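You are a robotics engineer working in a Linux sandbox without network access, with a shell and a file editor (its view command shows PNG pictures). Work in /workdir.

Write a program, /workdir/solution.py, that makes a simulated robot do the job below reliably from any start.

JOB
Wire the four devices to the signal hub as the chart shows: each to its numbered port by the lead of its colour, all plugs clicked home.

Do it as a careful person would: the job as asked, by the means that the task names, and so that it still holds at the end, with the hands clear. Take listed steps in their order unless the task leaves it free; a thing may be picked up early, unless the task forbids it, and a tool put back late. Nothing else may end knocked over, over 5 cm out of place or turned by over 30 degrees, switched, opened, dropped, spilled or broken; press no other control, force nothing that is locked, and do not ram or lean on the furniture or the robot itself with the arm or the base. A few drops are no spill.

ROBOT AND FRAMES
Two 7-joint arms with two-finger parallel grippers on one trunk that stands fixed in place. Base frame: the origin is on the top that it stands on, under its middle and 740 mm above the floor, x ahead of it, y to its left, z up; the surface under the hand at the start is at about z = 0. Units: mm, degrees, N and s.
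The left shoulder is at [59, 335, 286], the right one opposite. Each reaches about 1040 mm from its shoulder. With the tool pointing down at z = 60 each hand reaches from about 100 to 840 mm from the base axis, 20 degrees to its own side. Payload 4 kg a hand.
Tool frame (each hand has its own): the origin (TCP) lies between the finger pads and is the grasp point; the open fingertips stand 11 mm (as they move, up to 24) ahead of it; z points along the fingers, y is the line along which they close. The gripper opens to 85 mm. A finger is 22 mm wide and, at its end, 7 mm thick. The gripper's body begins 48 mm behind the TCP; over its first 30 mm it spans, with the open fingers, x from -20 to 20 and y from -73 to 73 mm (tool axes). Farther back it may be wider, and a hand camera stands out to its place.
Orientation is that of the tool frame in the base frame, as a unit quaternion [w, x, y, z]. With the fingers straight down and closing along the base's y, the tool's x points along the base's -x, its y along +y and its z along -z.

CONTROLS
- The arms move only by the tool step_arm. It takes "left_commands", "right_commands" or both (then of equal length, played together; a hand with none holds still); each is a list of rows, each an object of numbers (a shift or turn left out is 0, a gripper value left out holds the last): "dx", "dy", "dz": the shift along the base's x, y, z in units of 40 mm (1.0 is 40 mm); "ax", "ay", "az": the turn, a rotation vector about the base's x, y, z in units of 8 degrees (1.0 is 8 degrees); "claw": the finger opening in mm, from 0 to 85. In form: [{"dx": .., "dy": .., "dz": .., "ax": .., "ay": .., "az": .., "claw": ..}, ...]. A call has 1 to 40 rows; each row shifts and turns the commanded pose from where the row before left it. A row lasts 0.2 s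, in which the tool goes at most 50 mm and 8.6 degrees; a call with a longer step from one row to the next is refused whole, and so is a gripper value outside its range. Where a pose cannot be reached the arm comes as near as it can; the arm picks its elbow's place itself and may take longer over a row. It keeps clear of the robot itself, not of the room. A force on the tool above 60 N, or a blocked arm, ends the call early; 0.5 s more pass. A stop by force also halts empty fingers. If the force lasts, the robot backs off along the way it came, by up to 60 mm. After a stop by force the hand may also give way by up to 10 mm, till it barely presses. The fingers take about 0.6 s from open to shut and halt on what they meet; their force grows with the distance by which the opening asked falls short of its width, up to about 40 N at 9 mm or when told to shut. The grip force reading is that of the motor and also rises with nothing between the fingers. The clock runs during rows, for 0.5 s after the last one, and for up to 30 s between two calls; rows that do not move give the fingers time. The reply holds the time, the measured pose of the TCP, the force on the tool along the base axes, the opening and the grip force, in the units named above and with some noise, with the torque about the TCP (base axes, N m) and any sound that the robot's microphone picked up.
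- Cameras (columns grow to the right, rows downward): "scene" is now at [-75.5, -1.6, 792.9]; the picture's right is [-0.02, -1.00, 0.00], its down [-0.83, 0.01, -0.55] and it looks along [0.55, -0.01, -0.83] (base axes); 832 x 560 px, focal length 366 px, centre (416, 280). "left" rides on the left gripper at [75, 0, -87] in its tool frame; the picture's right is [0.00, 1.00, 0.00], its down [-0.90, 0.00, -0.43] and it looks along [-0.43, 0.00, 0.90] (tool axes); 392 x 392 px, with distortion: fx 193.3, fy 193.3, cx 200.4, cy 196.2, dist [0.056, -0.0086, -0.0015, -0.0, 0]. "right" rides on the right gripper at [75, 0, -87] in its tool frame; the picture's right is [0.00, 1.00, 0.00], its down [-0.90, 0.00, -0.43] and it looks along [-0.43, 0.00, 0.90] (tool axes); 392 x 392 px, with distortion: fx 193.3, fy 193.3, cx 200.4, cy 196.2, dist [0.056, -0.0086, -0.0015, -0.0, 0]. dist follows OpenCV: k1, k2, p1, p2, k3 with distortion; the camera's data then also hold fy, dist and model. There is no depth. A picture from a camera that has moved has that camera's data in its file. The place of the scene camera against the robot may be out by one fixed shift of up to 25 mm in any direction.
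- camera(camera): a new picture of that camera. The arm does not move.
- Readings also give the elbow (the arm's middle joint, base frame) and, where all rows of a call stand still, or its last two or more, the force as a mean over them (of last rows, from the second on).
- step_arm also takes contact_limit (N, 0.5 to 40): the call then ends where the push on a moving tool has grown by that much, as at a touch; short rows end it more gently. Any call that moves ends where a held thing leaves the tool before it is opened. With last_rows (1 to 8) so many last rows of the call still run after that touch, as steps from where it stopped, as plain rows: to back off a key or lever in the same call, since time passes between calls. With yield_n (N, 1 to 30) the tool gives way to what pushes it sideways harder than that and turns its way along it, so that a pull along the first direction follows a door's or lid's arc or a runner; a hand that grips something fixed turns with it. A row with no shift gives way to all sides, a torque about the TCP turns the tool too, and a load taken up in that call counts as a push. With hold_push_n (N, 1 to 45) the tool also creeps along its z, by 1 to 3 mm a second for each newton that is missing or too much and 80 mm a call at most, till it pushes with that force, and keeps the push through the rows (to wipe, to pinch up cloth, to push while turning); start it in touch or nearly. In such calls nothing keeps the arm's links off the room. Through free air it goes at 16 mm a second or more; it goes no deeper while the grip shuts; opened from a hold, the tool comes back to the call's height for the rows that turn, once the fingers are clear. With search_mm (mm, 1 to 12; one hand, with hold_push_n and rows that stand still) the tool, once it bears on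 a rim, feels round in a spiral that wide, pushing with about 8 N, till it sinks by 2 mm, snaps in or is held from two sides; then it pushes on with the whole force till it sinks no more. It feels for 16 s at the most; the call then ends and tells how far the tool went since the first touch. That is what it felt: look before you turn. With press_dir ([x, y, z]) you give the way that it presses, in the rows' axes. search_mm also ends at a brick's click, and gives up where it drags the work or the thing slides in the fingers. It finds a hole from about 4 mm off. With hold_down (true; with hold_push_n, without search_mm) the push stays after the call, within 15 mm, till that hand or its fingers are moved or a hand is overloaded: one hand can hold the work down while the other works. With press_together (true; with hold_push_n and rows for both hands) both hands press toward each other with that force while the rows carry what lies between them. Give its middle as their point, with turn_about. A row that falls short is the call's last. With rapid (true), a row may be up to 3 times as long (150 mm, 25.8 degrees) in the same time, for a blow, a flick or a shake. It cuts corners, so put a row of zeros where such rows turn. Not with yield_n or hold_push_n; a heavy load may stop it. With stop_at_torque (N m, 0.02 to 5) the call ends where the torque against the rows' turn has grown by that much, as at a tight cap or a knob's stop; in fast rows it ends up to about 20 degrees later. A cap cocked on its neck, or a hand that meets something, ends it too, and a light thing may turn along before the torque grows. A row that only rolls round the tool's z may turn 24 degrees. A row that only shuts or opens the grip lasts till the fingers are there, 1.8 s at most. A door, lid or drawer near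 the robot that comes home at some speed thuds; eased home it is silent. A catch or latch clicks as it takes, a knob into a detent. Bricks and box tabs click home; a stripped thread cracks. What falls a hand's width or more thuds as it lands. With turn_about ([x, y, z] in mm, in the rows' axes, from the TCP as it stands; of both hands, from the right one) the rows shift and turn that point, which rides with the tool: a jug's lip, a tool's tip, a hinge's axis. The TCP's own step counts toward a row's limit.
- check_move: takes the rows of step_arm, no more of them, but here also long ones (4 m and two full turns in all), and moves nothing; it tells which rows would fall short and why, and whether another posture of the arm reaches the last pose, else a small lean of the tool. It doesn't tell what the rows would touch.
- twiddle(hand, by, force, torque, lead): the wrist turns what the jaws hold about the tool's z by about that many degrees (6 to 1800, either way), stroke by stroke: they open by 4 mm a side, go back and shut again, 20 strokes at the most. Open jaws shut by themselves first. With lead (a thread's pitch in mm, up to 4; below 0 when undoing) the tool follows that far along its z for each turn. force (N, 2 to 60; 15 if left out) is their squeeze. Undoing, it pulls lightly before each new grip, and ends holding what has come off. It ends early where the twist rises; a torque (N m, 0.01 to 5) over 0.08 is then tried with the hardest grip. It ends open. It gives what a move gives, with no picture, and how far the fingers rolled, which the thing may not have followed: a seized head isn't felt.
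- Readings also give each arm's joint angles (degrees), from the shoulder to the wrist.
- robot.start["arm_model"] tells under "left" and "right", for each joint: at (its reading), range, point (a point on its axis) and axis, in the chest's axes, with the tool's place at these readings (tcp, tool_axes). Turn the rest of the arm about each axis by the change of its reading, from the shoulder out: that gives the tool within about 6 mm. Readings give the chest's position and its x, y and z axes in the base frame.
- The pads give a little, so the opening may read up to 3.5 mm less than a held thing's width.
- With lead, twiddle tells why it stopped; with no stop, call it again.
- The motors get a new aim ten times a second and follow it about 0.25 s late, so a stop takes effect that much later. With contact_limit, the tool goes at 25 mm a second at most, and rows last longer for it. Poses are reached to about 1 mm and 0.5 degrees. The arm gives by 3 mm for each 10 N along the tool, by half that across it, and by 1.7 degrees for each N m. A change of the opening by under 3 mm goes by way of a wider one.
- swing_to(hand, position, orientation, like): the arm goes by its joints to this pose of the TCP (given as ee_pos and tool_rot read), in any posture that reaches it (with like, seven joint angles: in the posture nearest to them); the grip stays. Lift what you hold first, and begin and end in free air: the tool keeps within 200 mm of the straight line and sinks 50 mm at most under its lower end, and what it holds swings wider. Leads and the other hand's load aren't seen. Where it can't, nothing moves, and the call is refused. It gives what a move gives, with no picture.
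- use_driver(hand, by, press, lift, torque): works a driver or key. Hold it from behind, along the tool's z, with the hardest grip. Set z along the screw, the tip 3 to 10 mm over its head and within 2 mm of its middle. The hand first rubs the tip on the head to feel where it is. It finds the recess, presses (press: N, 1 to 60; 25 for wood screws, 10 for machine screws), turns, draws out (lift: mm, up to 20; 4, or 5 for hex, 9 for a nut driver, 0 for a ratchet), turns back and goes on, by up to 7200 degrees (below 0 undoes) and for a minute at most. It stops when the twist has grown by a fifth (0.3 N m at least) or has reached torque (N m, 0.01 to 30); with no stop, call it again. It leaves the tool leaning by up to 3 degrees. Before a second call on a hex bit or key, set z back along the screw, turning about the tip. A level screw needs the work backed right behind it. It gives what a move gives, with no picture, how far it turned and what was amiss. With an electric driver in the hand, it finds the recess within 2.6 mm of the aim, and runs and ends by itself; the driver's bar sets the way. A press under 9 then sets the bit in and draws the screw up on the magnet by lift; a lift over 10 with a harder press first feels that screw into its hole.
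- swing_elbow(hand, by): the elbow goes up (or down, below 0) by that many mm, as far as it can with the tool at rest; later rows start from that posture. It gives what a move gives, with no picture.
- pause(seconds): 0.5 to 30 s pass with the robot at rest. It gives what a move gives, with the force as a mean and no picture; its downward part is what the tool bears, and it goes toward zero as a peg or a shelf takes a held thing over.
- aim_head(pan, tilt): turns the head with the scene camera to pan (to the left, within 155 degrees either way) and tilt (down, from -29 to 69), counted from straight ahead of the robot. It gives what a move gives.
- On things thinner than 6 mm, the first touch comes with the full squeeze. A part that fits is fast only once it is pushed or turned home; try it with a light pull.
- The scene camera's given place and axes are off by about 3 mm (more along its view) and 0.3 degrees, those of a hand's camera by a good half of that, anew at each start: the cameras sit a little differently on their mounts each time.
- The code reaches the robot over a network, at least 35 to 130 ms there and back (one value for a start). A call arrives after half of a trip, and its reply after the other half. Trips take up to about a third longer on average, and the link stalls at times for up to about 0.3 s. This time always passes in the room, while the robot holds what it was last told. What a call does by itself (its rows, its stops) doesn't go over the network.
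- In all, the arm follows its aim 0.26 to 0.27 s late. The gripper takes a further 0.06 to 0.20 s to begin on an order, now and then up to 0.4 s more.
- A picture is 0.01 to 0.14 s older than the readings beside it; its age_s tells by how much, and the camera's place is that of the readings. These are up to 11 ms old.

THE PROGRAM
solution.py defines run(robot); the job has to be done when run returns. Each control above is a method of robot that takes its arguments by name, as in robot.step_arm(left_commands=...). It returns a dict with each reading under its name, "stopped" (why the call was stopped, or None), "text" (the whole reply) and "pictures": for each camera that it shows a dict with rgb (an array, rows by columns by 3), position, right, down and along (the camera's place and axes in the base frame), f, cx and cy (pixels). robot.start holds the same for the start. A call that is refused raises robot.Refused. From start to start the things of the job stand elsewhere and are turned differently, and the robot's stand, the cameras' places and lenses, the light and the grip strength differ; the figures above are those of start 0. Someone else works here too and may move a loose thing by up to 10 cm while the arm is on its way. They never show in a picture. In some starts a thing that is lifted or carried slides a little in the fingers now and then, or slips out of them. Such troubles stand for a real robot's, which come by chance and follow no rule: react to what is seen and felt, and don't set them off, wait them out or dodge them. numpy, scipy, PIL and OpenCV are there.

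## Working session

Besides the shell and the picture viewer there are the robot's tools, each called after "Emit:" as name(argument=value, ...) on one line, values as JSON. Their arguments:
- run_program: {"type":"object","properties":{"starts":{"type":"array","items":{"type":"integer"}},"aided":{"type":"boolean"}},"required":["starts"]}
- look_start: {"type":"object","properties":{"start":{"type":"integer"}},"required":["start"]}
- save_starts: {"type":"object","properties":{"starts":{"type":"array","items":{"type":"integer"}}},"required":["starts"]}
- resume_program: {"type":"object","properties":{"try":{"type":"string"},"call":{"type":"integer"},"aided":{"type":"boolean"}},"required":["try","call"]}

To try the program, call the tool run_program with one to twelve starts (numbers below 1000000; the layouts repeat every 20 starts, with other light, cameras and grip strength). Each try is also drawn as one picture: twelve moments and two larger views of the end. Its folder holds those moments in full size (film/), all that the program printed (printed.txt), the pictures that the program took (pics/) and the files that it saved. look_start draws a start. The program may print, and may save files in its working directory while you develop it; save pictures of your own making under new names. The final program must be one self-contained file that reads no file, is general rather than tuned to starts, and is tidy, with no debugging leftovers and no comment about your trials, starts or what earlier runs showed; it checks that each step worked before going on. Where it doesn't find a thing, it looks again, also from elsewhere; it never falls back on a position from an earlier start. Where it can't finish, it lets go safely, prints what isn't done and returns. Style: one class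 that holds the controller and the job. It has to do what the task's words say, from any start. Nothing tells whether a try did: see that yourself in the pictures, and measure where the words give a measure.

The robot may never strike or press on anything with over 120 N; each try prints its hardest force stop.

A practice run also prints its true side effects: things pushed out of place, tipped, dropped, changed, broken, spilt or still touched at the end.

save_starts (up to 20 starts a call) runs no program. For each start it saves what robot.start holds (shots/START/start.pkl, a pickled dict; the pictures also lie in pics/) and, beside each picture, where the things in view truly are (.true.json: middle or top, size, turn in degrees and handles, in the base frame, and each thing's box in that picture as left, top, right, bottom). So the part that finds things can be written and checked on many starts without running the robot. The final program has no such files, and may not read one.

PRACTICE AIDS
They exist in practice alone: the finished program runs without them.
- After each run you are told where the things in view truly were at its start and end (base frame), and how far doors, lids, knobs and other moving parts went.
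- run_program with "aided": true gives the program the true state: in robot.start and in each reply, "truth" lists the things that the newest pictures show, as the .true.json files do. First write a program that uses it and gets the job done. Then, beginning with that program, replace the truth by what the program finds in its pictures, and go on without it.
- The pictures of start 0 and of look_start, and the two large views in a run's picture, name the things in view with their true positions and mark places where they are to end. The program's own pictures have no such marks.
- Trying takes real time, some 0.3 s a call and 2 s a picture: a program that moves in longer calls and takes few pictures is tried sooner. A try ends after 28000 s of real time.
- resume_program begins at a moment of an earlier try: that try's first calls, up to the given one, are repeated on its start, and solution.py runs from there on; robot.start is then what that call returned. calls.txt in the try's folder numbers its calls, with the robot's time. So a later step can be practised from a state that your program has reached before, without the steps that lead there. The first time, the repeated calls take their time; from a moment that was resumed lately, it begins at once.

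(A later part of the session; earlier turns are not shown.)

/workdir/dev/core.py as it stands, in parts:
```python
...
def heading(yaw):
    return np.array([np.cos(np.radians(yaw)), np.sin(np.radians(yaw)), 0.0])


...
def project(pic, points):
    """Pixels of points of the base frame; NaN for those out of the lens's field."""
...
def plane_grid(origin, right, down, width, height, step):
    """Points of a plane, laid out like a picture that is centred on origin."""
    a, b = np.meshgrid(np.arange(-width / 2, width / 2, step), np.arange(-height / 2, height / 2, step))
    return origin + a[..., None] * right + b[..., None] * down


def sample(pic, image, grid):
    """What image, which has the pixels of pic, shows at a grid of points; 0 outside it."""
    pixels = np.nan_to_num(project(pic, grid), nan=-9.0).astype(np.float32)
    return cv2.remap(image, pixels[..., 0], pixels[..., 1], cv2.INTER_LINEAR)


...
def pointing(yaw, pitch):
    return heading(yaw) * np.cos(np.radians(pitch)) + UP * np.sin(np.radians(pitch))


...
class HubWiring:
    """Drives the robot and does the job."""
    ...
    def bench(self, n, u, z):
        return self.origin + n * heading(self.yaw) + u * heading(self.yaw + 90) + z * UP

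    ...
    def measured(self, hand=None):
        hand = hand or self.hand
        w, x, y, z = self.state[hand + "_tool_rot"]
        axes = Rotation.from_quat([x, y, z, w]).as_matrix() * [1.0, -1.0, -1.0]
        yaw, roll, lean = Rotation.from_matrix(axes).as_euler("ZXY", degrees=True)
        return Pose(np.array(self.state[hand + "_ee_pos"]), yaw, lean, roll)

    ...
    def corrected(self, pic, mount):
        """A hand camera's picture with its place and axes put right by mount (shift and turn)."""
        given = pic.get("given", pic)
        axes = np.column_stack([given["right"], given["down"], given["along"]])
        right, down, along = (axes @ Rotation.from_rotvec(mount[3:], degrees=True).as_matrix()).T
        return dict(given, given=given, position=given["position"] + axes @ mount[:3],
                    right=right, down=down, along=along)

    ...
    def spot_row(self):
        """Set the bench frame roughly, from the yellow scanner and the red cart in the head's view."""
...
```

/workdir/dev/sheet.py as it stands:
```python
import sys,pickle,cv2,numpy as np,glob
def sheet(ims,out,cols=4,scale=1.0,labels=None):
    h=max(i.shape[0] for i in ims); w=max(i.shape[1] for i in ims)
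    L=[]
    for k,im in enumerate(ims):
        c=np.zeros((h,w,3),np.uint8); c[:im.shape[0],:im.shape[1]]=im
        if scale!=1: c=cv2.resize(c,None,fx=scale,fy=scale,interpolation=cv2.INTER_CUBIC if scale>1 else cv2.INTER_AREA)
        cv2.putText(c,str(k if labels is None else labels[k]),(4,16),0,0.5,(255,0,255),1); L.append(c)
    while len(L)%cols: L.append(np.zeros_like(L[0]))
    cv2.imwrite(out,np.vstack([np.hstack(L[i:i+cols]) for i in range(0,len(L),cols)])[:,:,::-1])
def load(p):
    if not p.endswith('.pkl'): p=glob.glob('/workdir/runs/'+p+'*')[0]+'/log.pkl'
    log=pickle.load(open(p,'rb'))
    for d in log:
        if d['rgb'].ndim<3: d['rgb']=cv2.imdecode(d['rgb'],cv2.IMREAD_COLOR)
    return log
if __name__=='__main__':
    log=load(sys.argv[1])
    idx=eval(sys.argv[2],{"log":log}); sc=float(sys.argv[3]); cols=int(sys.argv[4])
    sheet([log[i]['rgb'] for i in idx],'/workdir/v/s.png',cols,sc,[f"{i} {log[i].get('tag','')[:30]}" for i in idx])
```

```bash
cd /workdir && python3 - <<'E'
import sys; sys.path.insert(0,'dev')
from sheet import *
log=load('006')
print([(i,d['tag'][:22]) for i,d in enumerate(log) if 'overview' in d['tag']])
E
python3 dev/sheet.py 006 "[i for i,d in enumerate(log) if 'overview' in d['tag']][:12]" 1.0 4
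```

```text
[(11, 'look_from/overview/wir'), (14, 'look_from/overview/wir'), (17, 'look_from/overview/wir'), (20, 'look_from/overview/wir'), (23, 'look_from/overview/wir'), (26, 'look_from/overview/wir'), (29, 'look_from/overview/wir'), (32, 'look_from/overview/wir'), (35, 'look_from/overview/wir'), (38, 'look_from/overview/wir'), (41, 'look_from/overview/wir'), (44, 'look_from/overview')]
```

View /workdir/v/s.png

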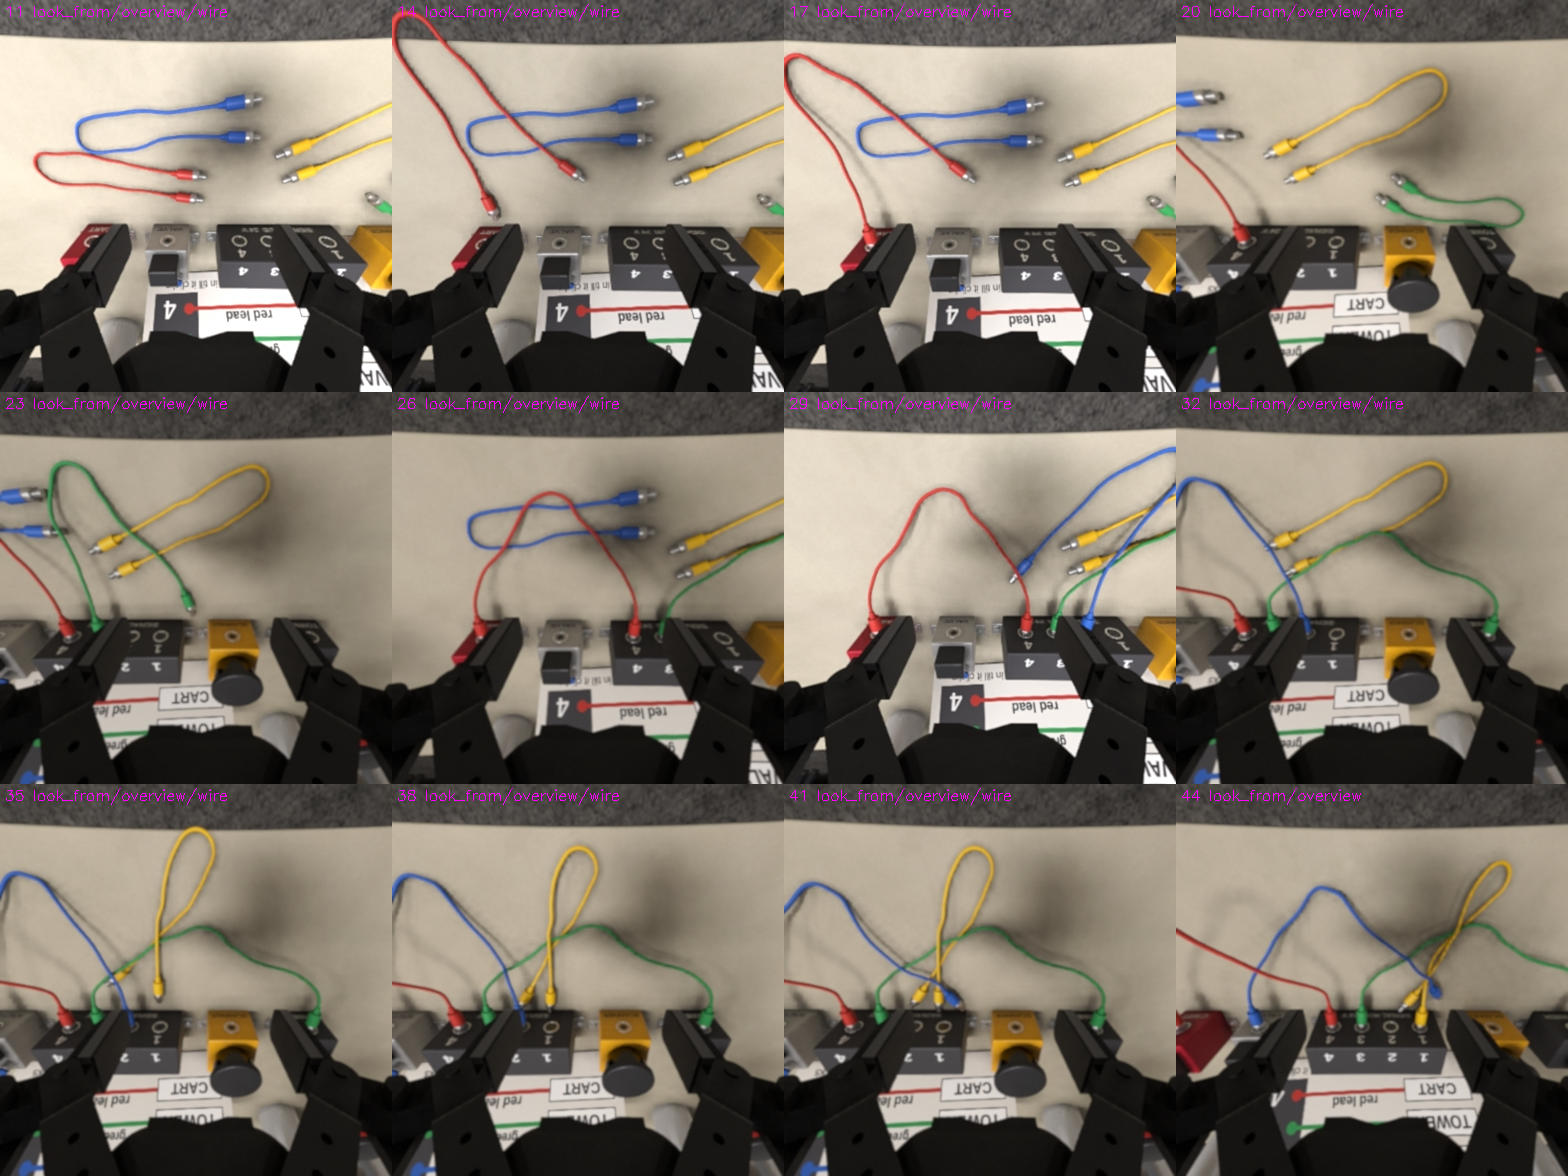

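```bash
cd /workdir && cat dev/geo.py dev/base.py | head -80; ls shots/3 shots/3/pics; python3 -c "
import json,glob
print(open(glob.glob('shots/3/pics/*scene*.true.json')[0]).read()[:1500])"; ls v
```

```text
import numpy as np, cv2, pickle
def project(pic,P):
    P=np.asarray(P,float)-pic['position']
    z=P@pic['along']; z=np.where(z>1,z,np.nan)
    x=P@pic['right']/z; y=P@pic['down']/z
    if 'dist' in pic:
        k1,k2,p1,p2,k3=pic['dist']; r=x*x+y*y; g=1+r*(k1+r*(k2+r*k3)); g=np.where(r<3,g,np.nan)
        x,y=x*g+2*p1*x*y+p2*(r+2*x*x), y*g+p1*(r+2*y*y)+2*p2*x*y
    return np.stack([x*pic['f']+pic['cx'],y*pic.get('fy',pic['f'])+pic['cy']],-1)
def rays(pic,uv):
    uv=np.asarray(uv,float).reshape(-1,1,2)
    K=np.array([[pic['f'],0,pic['cx']],[0,pic.get('fy',pic['f']),pic['cy']],[0,0,1]])
    n=cv2.undistortPoints(uv,K,np.asarray(pic.get('dist',np.zeros(5)),float)).reshape(-1,2)
    d=n[:,:1]*pic['right']+n[:,1:]*pic['down']+pic['along']
    return d/np.linalg.norm(d,axis=1,keepdims=True)
def tri(obs):
    A=np.zeros((3,3));b=np.zeros(3)
    for pic,uv in obs:
        d=rays(pic,uv)[0]; M=np.eye(3)-np.outer(d,d); A+=M; b+=M@pic['position']
    P=np.linalg.solve(A,b); return P,[np.round(project(p,P)-uv,1) for p,uv in obs]
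def rectify(pic,o,a,b,ra,rb,res):
    A,B=np.meshgrid(np.arange(ra[0],ra[1],res),np.arange(rb[0],rb[1],res))
    P=np.asarray(o,float)+A[...,None]*np.asarray(a,float)+B[...,None]*np.asarray(b,float)
    uv=np.nan_to_num(project(pic,P),nan=-10).astype(np.float32)
    return cv2.remap(pic['rgb'],uv[...,0],uv[...,1],cv2.INTER_CUBIC)
import numpy as np, cv2, pickle, time
from scipy.spatial.transform import Rotation as Rot

def q2R(q): return Rot.from_quat([q[1],q[2],q[3],q[0]]).as_matrix()
def R2q(R):
    x,y,z,w=Rot.from_matrix(R).as_quat(); return [w,x,y,z]
def unit(v):
    v=np.asarray(v,float); return v/np.linalg.norm(v)
def dirv(a): return np.array([np.cos(np.radians(a)),np.sin(np.radians(a)),0])
def tool_R(yaw,lean=0.0):
    x=dirv(yaw); z=np.array([0,0,-1.0]); y=np.cross(z,x)
    R=np.column_stack([x,y,z])
    return R@Rot.from_rotvec([0,-np.radians(lean),0]).as_matrix()

class Dev:
    def __init__(s,robot):
        s.r=robot; s.last=robot.start; s.n=0; s.log=[]; s.truth=robot.start.get('truth')
    def pose(s,h): return np.array(s.last[h+'_ee_pos']),q2R(s.last[h+'_tool_rot'])
    def move(s,h,p=None,R=None,claw=None,step=40,astep=8,hold=2,**kw):
        p0,R0=s.pose(h)
        p=p0 if p is None else np.array(p,float); R=R0 if R is None else R
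        rv=Rot.from_matrix(R@R0.T).as_rotvec(degrees=True); d=p-p0
        n=int(max(1,np.ceil(np.linalg.norm(d)/step),np.ceil(np.linalg.norm(rv)/astep)))
        row=dict(dx=d[0]/40/n,dy=d[1]/40/n,dz=d[2]/40/n,ax=rv[0]/8/n,ay=rv[1]/8/n,az=rv[2]/8/n)
        if claw is not None: row['claw']=claw
        rows=[dict(row) for _ in range(n)]+[{} for _ in range(hold)]
        for i in range(0,len(rows),40):
            s.last=s.r.step_arm(**{h+'_commands':rows[i:i+40]},**kw)
            if s.last['stopped']: break
        p1,R1=s.pose(h)
        print('mv',h[0],np.round(p,1),'e',np.round(p1-p,1),np.round(np.degrees(Rot.from_matrix(R1@R.T).magnitude()),1),'F',s.last[h+'_contact_force'],'gap',s.last[h+'_finger_gap'],s.last[h+'_finger_force'],s.last['stopped'],'t',s.last['time'],s.extra())
        return s.last
    def extra(s):
        return {k:v for k,v in s.last.items() if not k.startswith(('left','right','chest','head','time','text','stopped','truth','pictures'))}
    def pic(s,cam,tag=''):
        r=s.r.camera(camera=cam)
        d=dict(r['pictures'][cam]); d['cam']=cam; d['tag']=tag; d['truth']=s.truth=r.get('truth'); d['read']={k:v for k,v in s.last.items() if k not in('pictures','truth')}
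        s.log.append(d); return d
    def save(s): pickle.dump(s.log,open('log.pkl','wb'))
shots/3:
pics
start.pkl

shots/3/pics:
000_left.json
000_left.png
000_left.true.json
000_right.json
000_right.png
000_right.true.json
000_scene.json
000_scene.png
000_scene.true.json
{"time_s": 0.0, "things": [{"name": "yellow lead", "centre": [379.0, -297.0, 3.0], "corners": [[404.0, -196.0, 8.0], [329.0, -372.0, 3.0], [357.0, -383.0, -2.0], [443.0, -214.0, 8.0]], "top_z": 8.0, "box": [475, 294, 550, 331]}, {"name": "yellow plug", "centre": [415.0, -173.0, 8.0], "size": [16.0, 16.0, 53.0], "yaw": -25.0, "tilt": 90, "foot_top_z": [-2.0, 18.0], "box": [455, 299, 475, 308]}, {"name": "yellow plug", "centre": [453.0, -191.0, 8.0], "size": [16.0, 16.0, 53.0], "yaw": -25.0, "tilt": 90, "foot_top_z": [-2.0, 18.0], "box": [460, 287, 479, 296]}, {"name": "green lead", "centre": [390.0, -49.0, 3.0], "corners": [[299.0, -60.0, 2.0], [307.0, -85.0, 2.0], [492.0, -42.0, 8.0], [483.0, -1.0, 8.0]], "top_z": 8.0, "box": [399, 282, 437, 343]}, {"name": "green plug", "centre": [508.0, 5.0, 8.0], "size": [16.0, 16.0, 53.0], "yaw": -78.0, "tilt": 90, "foot_top_z": [0.0, 16.0], "box": [393, 270, 401, 286]}, {"name": "green plug", "centre": [517.0, -36.0, 8.0], "size": [16.0, 16.0, 53.0], "yaw": -78.0, "tilt": 90, "foot_top_z": [0.0, 16.0], "box": [408, 267, 416, 283]}, {"name": "blue lead", "centre": [722.0, 58.0, 3.0], "corners": [[621.0, 33.0, 8.0], [639.0, -5.0, 8.0], [803.0, 77.0, 2.0], [792.0, 109.0, 2.0]], "top_z": 8.0, "box": [363, 207, 399, 247]}, {"name": "blue plug", "centre": [598.0, 22.0, 8.0], "size": [16.0, 16.0, 53.0], "yaw": -65.0, "tilt": 90, "foot_top_z": [0.0, 16.0], "box": [386, 247, 396, 261]}, {"name": "blue plug", "centre": [616.0, -16.0, 8.0], "size":
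s.png
sc.png
sc0.png
sc1.png
sc2.png
sc3.png
sc4.png
```

```bash
cd /workdir && cat > dev/layouts.py <<'E'
import sys; sys.path.insert(0,'dev')
from core import *
from sheet import sheet
import pickle
class R:
    def __init__(s,st): s.start=st
    def aim_head(s,**k): return s.start
    def camera(s,**k): return s.start
ims=[]
for k in range(20):
    st=pickle.load(open(f'shots/{k}/start.pkl','rb'))
    j=HubWiring(R(st)); j.spot_row()
    pic=st['pictures']['scene']
    g=plane_grid(j.bench(110,0,5),heading(j.yaw+90),heading(j.yaw),800,420,1.6)
    ims.append(sample(pic,pic['rgb'],g)); print(k,np.round(j.origin),round(j.yaw))
sheet(ims,'v/s.png',4,1.0)
E
python3 dev/layouts.py
```

```text
0 [418. -55.   0.] 45
1 [ 388. -104.    0.] -1
2 [400.  61.   0.] -47
3 [408.  71.   0.] -47
4 [342.   5.   0.] 46
5 [360.   2.   0.] 45
6 [402. -15.   0.] -2
7 [408.  -6.   0.] -1
8 [399.   3.   0.] -2
9 [391. -97.   0.] -1
10 [390.   6.   0.] -2
11 [401.   4.   0.] -2
12 [341.  22.   0.] 45
13 [338.   5.   0.] 46
14 [405.  57.   0.] -47
15 [ 401. -106.    0.] -1
16 [389.   4.   0.] -2
17 [386.  40.   0.] -2
18 [438. -67.   0.] 45
19 [409.  91.   0.] -2
```

View /workdir/v/s.png

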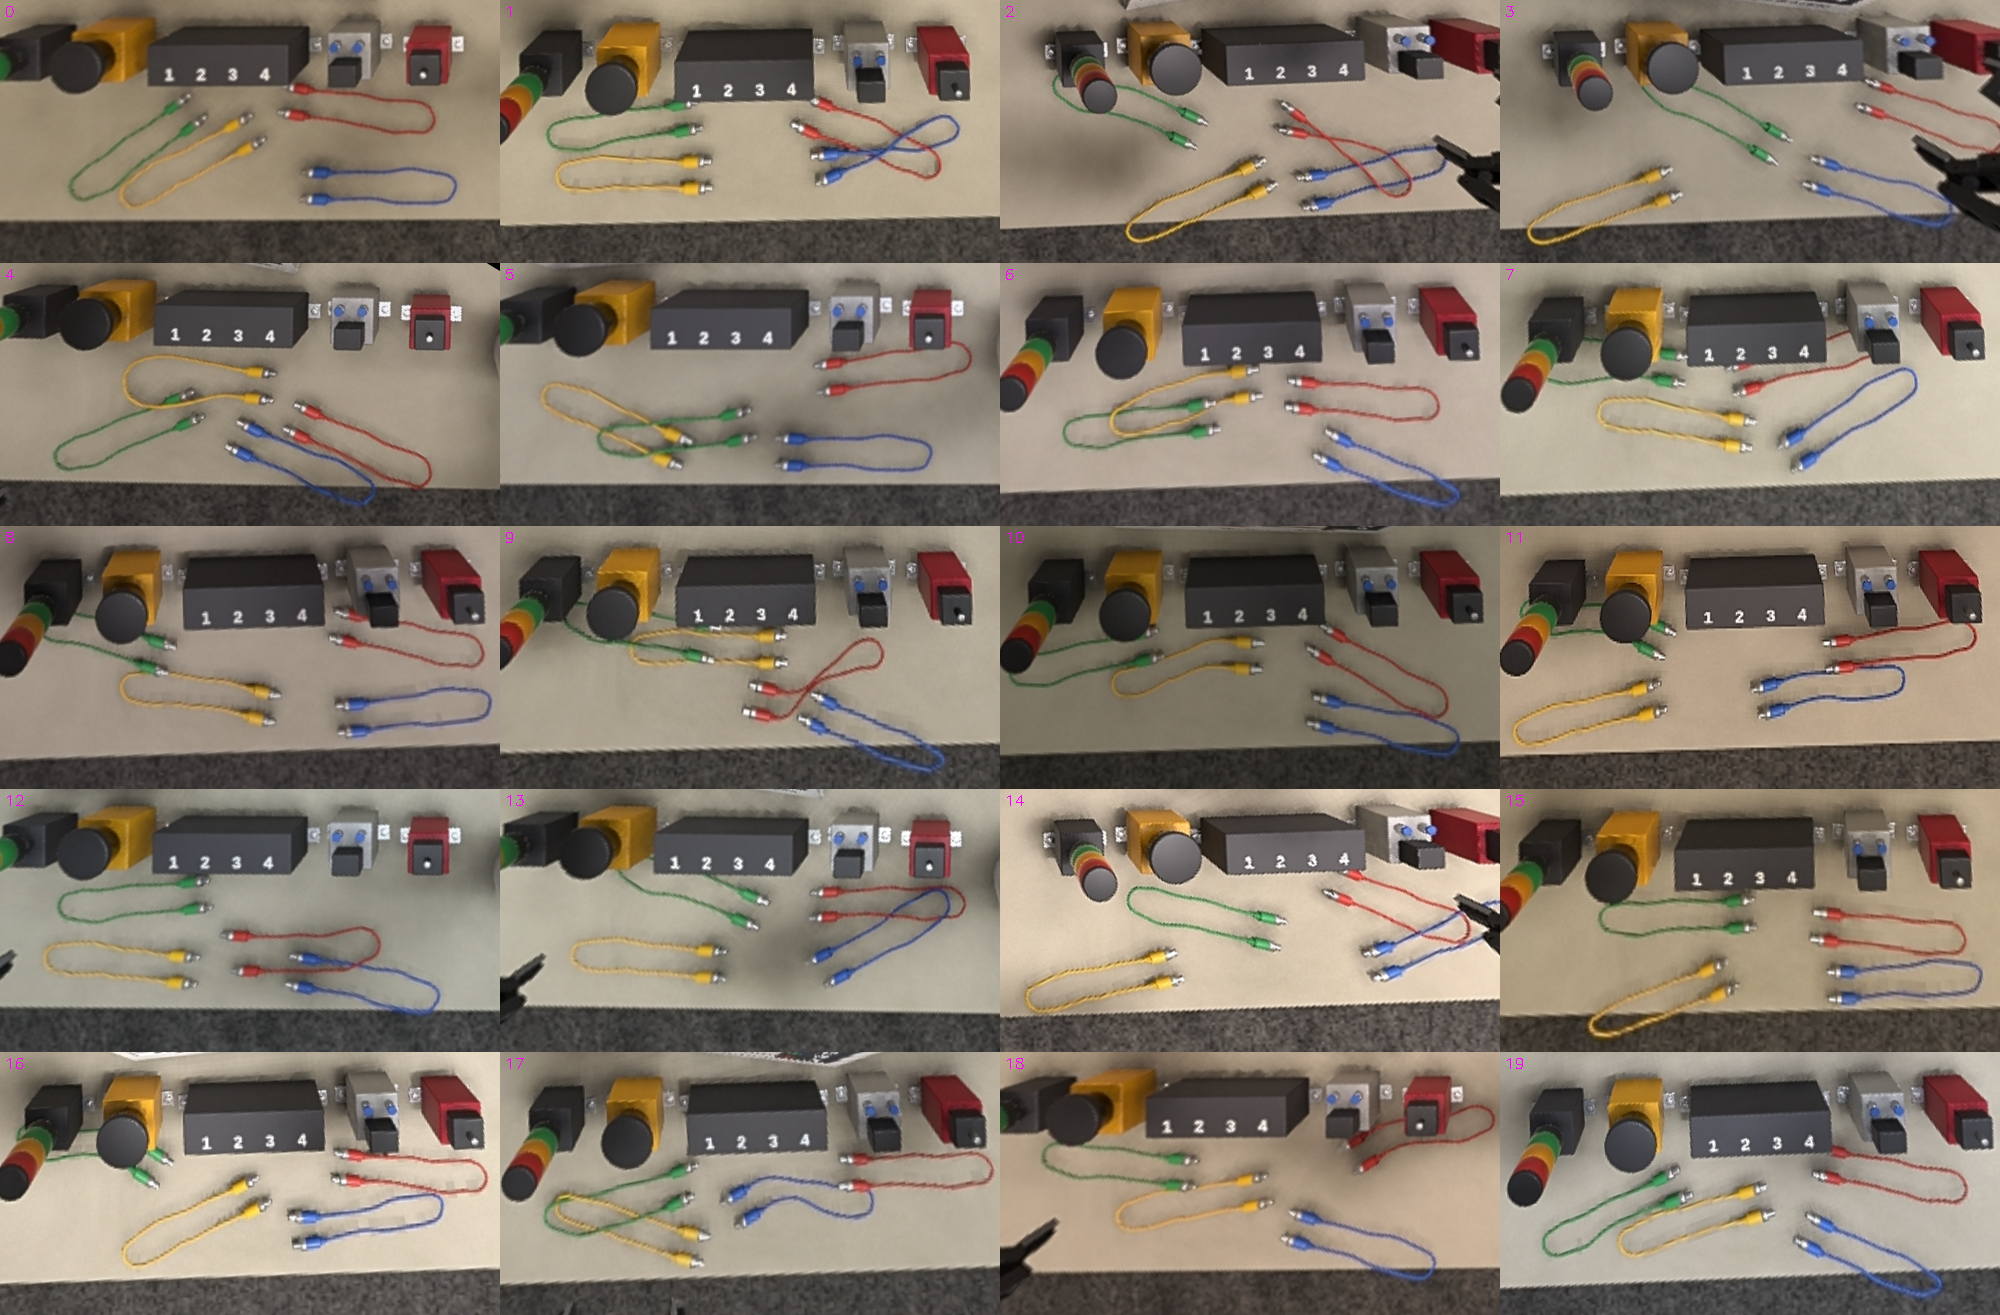

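```bash
cd /workdir && python3 - <<'E'
import sys; sys.path.insert(0,'dev')
from sheet import *
log=load('006')
idx=[i for i,d in enumerate(log) if d['tag'].startswith('plug_in')]
print(idx)
sheet([log[i]['rgb'][130:290,140:260] for i in idx],'v/s.png',5,3.2,idx)
E
```

```text
[13, 16, 19, 22, 25, 28, 31, 34, 37, 40, 43]
```

View /workdir/v/s.png

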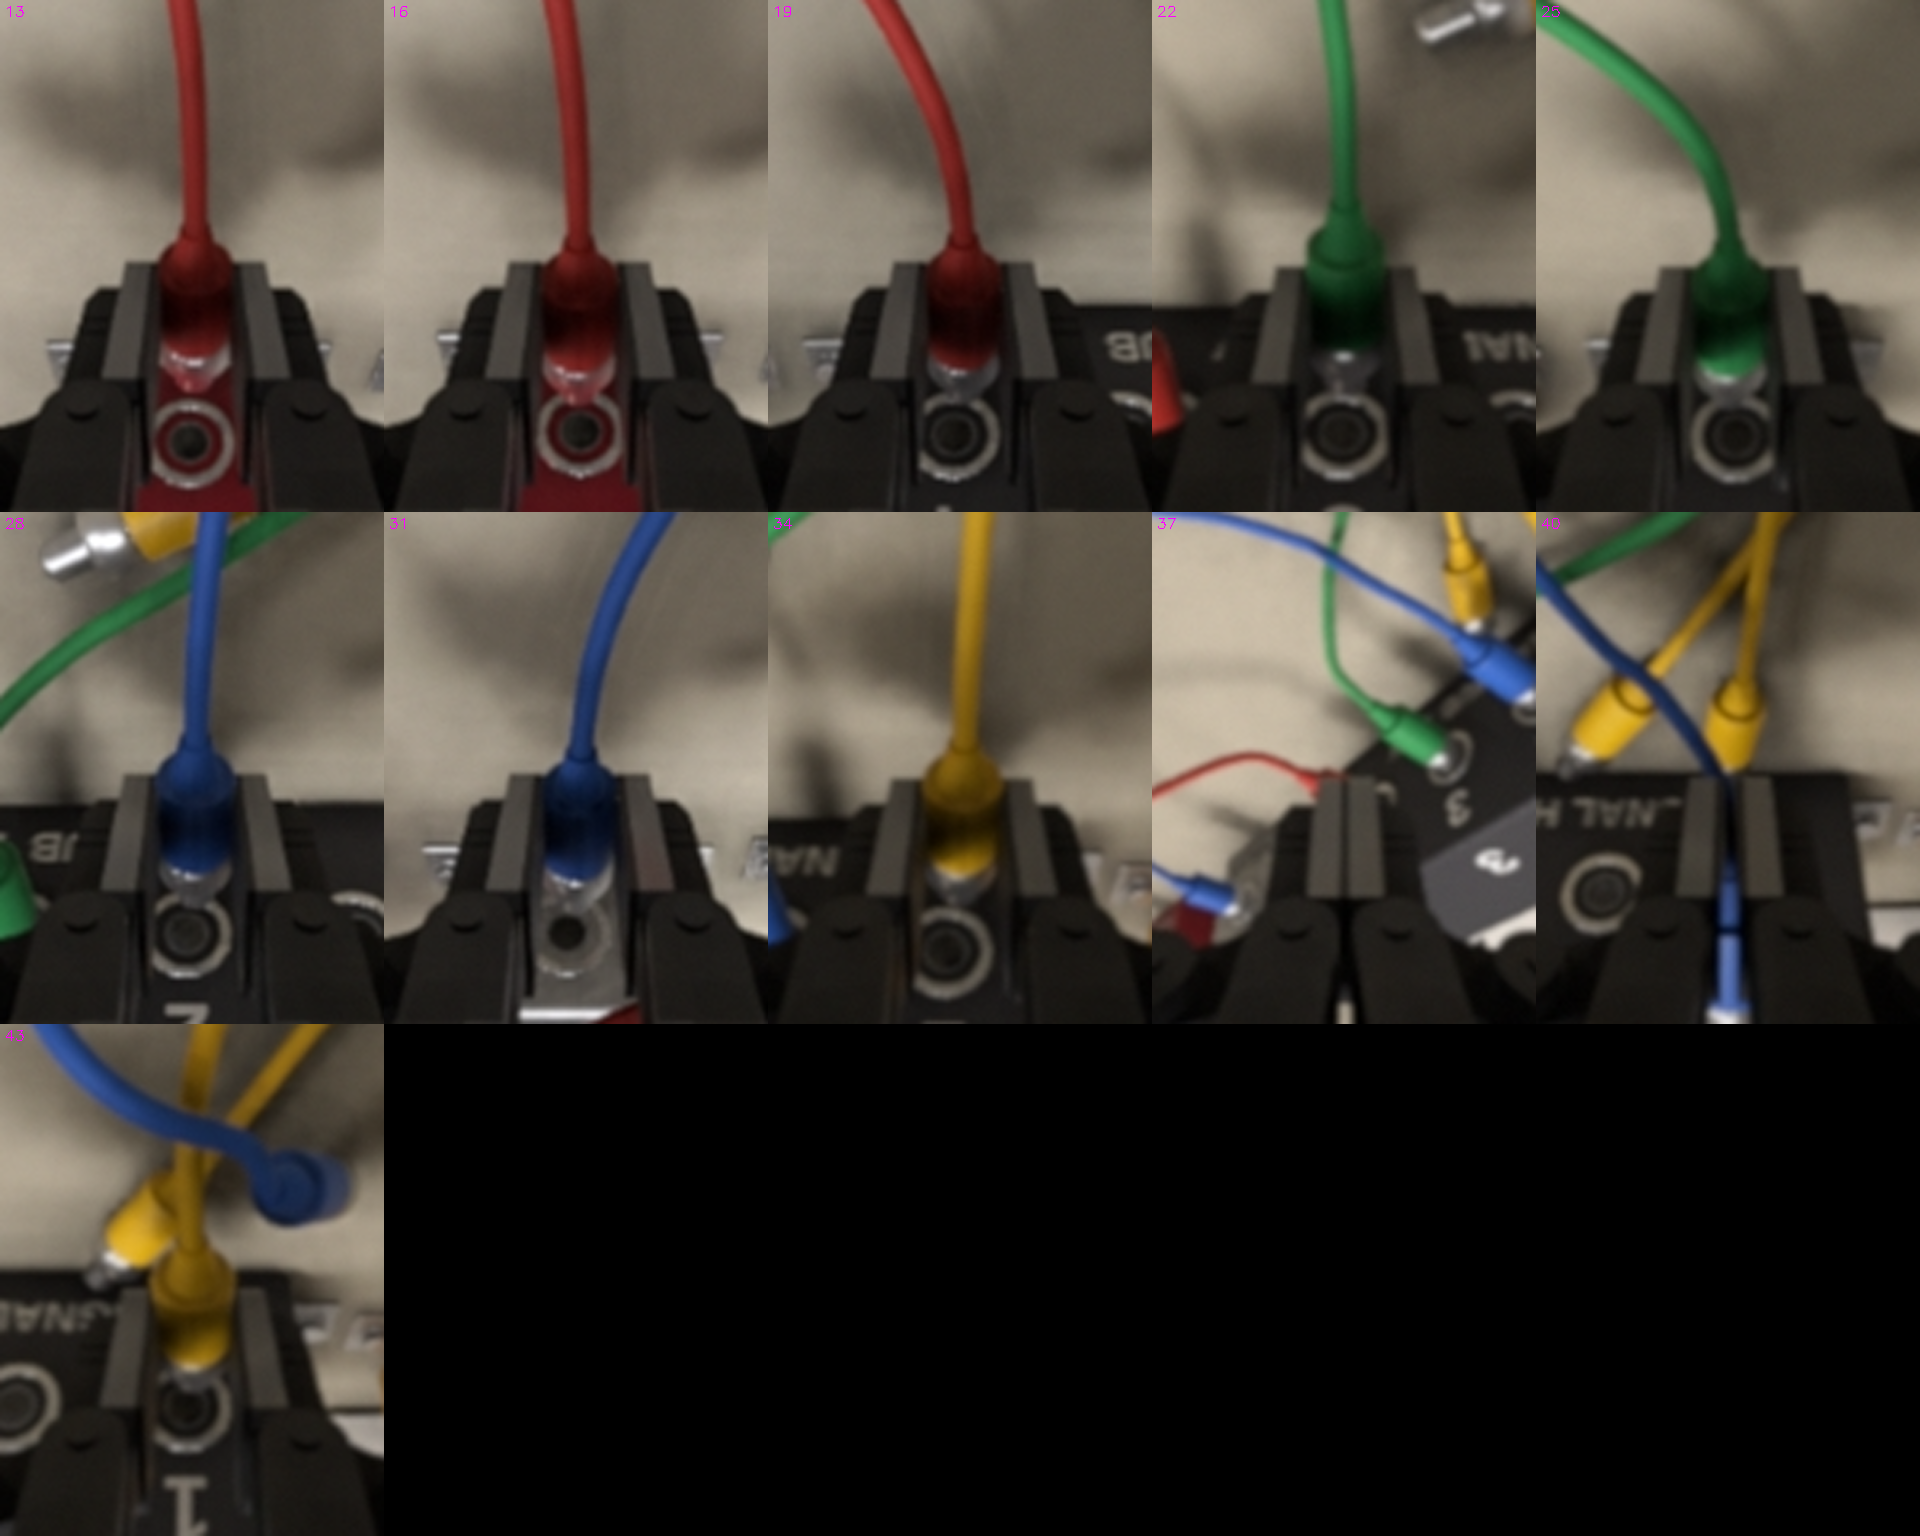

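```bash
cd /workdir && grep -n -B8 -A6 "pic 37\]" runs/006_start16/dbg.txt | cut -c1-420; head -5 runs/006_start16/calls.txt | cut -c1-300; tail -30 runs/006_start16/printed.txt | cut -c1-300; cat dev/evalplug.py
```

```text
262-  t281 step_ r move/pick_up/wire p[495, -37, 93] q[16, 47, -12, 82, -13, 58, -66] ez576 F[0.3, 0.1, 0.4] g46.5  
263-  [pic 36] pick_up/wire
264-refit Plug(colour='yellow', p=array([475.3,  -9.6,   8.3]), axis=array([-0.6,  0.8,  0.1]), match=np.float64(0.8370415246805735)) [-0.5  3.8  0.2] [-0.3  0.8  0.7 -0.2  2.9  0. ]
265-replan (0.8543286100029945, 'right', Pose(p=array([479.6, -15. ,  27.3]), yaw=-51.17199356627168, lean=20, roll=0), 32)
266-  t283 step_ r move/pick_up/wire p[483, -20, 37] q[18, 51, -11, 86, -14, 49, -67] ez552 F[-0.2, 0.1, 1.5] g32.7  
267-  t285 step_ r move/pick_up/wire p[478, -16, 27] q[19, 52, -12, 87, -15, 47, -67] ez547 F[1.0, -1.2, 3.5] g32.7  
268-  t286 step_ r grip/pick_up/wire p[479, -16, 29] q[18, 52, -12, 87, -15, 48, -66] ez549 F[0.5, -1.1, 5.9] g15.8  
269-  t287 step_ r move/plug_in/wire p[492, -24, 160] q[17, 41, -12, 80, -13, 64, -71] ez608 F[0.7, 0.0, 2.3] g0.0 thud stopped in row 5 (right hand): the held thing left the tool; the commanded pose is now the measured one
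270:  [pic 37] plug_in/wire
271-held [ 0.8 -1.1 21.9] 17.415404540686588 seen [ 0.2  2.4 22.1] 17.386507102695 0.0 [-21.  -45.4 131.2 -19.4   2.5   0. ]
272-  t290 step_ r move/plug_in/wire p[444, -69, 63] q[18, 50, -18, 84, 5, 63, -35] ez561 F[0.8, -0.6, -0.2] g0.0  
273-  t293 step_ r move/plug_in/wire p[417, -70, 65] q[19, 46, -18, 92, 4, 57, -37] ez581 F[1.1, 0.0, -0.8] g0.0  stopped in row 3 (right hand): the force on the tool changed by as much as was asked; the commanded pose now lies on the row's line, as far along as the tool got
274-tip [-22.9  -0.9  -2.7]
275-  t295 step_ r move/plug_in/wire p[440, -69, 65] q[19, 48, -17, 87, 5, 60, -35] ez572 F[-0.4, -0.4, 0.4] g0.0  
276-tug [23.4  0.5  0.2]
1 1.2 s step_arm
2 9.2 s swing_to
3 10.0 s step_arm
4 17.9 s swing_to
5 19.1 s aim_head
{np.int64(6): 'red', 3: 'red', 2: 'green', np.int64(5): 'green', 1: 'blue', np.int64(7): 'blue', 0: 'yellow'}
import sys,time; sys.path.insert(0,'/workdir/dev')
from core import *; from sheet import *
np.set_printoptions(precision=1,suppress=True,linewidth=200)
class R: start=None
def vs_truth(pl,T):
    c=[t for t in T or [] if t['name']==pl.colour+' plug']
    if not c: return None
    t=min(c,key=lambda t:np.linalg.norm(pl.p+7.5*pl.axis-t['centre']))
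    e=pl.p+7.5*pl.axis-t['centre']; s=np.cross(UP,pl.axis)
    return np.array([e@pl.axis,e@s,e[2],(bearing(pl.axis)-t['yaw'])%180-90,pitch_of(pl.axis)])
if __name__=='__main__':
  for run in ('005_start0','005_start4'):
    log=load(run); j=HubWiring(R); j.origin=log[3]['job']['origin']; j.yaw=log[3]['job']['yaw']
    j.sockets=[j.bench(0,u,45) for u in (-300,-180,-67.5,-22.5,22.5,67.5,180,295)]
    j.adjust([log[1]]+log[3:]); S=np.array(j.sockets); j.origin=S[2:6].mean(0)*[1,1,0]; j.yaw=bearing(S[-1]-S[0])-90
    j.widths=[(0,97),(-300,31),(-180,35),(180,30),(295,29)]
    for i in (7,12,3,9):
        pic=j.corrected(log[i],j.mount[log[i]['hand']]); t=time.time()
        pls=j.loose_plugs(pic,HUES); print(run,i,time.time()-t)
        for p in pls: print('  ',p.colour,j.local(p.p),round(wrap(bearing(p.axis)-j.yaw)),round(p.match,2),vs_truth(p,log[i]['truth']))
```

```bash
cd /workdir && python3 - <<'E'
import sys; sys.path.insert(0,'dev')
from core import *
from sheet import *
np.set_printoptions(precision=2,suppress=True,linewidth=250)
log=load('006')
class R: start=None
for i in (13,16,22,31,34,43):
    d=log[i]; j=HubWiring(R); j.__dict__.update(d['job']); j.state=d['read']
    pic=j.corrected(d,j.mount[d['hand']])
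    pose=j.measured()
    T=[t for t in d['truth'] if t['name'].endswith('plug')]
    t=min(T,key=lambda t:np.linalg.norm(t['centre']-pose.p))
    ax=pointing(j.yaw+180,-(90-t['tilt']))
    c=np.array(t['centre'])-7.5*ax
    up=np.cross(ax,heading(j.yaw-90)); up*=np.sign(up[2])
    px=project(pic,np.array([c-12*ax-7.5*up,c-12*ax+7.5*up,c+12*ax+7.5*up,c+22*ax+8*up,c+34*ax+4.5*up]))
    print(i,t['name'],t['tilt'],'rows rear-bottom, rear-top, front-top, collar, nose',px[:,1],px[0,0])
    col=int(round(px[0,0]))
    rgb=d['rgb'][:,col-3:col+4].astype(np.float32).mean(1,keepdims=True)/np.array([162,150,132],np.float32)
    hsv=cv2.cvtColor(rgb,cv2.COLOR_RGB2HSV)[:,0]
    r=np.arange(220,256,1)
    print(' row',' '.join(f'{x:3d}' for x in r)); print(' sat',' '.join(f'{x:3.0f}' for x in hsv[r,1]*100)); print(' val',' '.join(f'{x:3.0f}' for x in hsv[r,2]*100))
E
```

```text
13 red plug 88 rows rear-bottom, rear-top, front-top, collar, nose [200.36 218.98 240.66 248.77 252.49] 200.13039960376562
 row 220 221 222 223 224 225 226 227 228 229 230 231 232 233 234 235 236 237 238 239 240 241 242 243 244 245 246 247 248 249 250 251 252 253 254 255
 sat  76  75  82  86  87  89  88  92  89  88  84  84  79  73  70  70  70  70  69  68  63  40  16  13  14  30  40  47  51  50  48  49  57  66  40  14
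 val  32  31  26  23  22  21  21  20  21  22  24  26  30  35  40  44  50  55  61  65  65  73  93 106  76  61  63  67  71  75  76  71  55  39  41  55
16 red plug 88 rows rear-bottom, rear-top, front-top, collar, nose [204.1  223.8  245.23 253.24 256.6 ] 199.02569434013816
 row 220 221 222 223 224 225 226 227 228 229 230 231 232 233 234 235 236 237 238 239 240 241 242 243 244 245 246 247 248 249 250 251 252 253 254 255
 sat  84  84  81  83  82  77  79  88  92  88  87  87  85  85  83  79  76  75  73  71  70  69  69  68  65  54  30  16  20  32  41  48  50  46  41  40
 val  30  28  28  28  28  29  26  20  17  17  17  18  20  23  26  29  33  37  42  48  54  60  66  71  73  74  86  96  78  66  66  67  68  71  72  66
22 green plug 89 rows rear-bottom, rear-top, front-top, collar, nose [195.94 212.76 239.95 250.1  256.05] 199.5118882397044
 row 220 221 222 223 224 225 226 227 228 229 230 231 232 233 234 235 236 237 238 239 240 241 242 243 244 245 246 247 248 249 250 251 252 253 254 255
 sat  72  75  77  78  79  80  78  77  75  79  79  76  75  77  82  82  77  69  49  24  18  17  17  15  12  11  11  10  10  10   9   9   9  11  13  13
 val  32  29  25  22  19  16  15  12  11  10   9   9   9   8   8  10  12  15  20  35  65  82  70  49  39  37  37  37  38  41  43  43  45  57  69  61
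31 blue plug 89 rows rear-bottom, rear-top, front-top, collar, nose [203.34 222.09 243.84 252.   255.72] 199.70985023574974
 row 220 221 222 223 224 225 226 227 228 229 230 231 232 233 234 235 236 237 238 239 240 241 242 243 244 245 246 247 248 249 250 251 252 253 254 255
 sat  83  81  81  79  77  79  84  83  82  81  81  80  78  76  74  74  75  74  74  75  75  75  74  70  54  33  23  18  15  15  15  14  14  14  13  11
 val  32  30  29  29  29  25  21  19  19  19  20  22  24  26  29  31  35  39  44  50  56  61  65  65  70  92 103  74  53  54  56  59  63  63  59  50
34 yellow plug 87 rows rear-bottom, rear-top, front-top, collar, nose [201.45 220.79 242.62 250.77 254.35] 199.31298908004896
 row 220 221 222 223 224 225 226 227 228 229 230 231 232 233 234 235 236 237 238 239 240 241 242 243 244 245 246 247 248 249 250 251 252 253 254 255
 sat  89  86  84  86  93  94  95  96  97  97  96  95  95  93  94  94  94  93  90  87  81  69  49  27   8   3   9  11  11  12  11  10   7   2   2   5
 val  44  44  43  39  32  28  25  22  20  20  21  24  28  33  40  47  56  65  76  86  95 100 101  96  82  64  50  43  39  40  42  41  35  33  43  56
43 yellow plug 89 rows rear-bottom, rear-top, front-top, collar, nose [195.36 216.55 235.54 242.57 244.8 ] 199.78597339717163
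 row 220 221 222 223 224 225 226 227 228 229 230 231 232 233 234 235 236 237 238 239 240 241 242 243 244 245 246 247 248 249 250 251 252 253 254 255
 sat  97  99  99  97  95  95  94  93  93  92  91  90  89  87  79  63  42  22   8   2   8  11  12  12  10   6   4   8  13  13  13  17  15   8   1   3
 val  40  36  34  35  37  40  43  48  53  58  64  70  76  83  90  96 101  95  75  54  47  46  47  46  38  25  15  13  12  12  13  13  13  14  16  18
```

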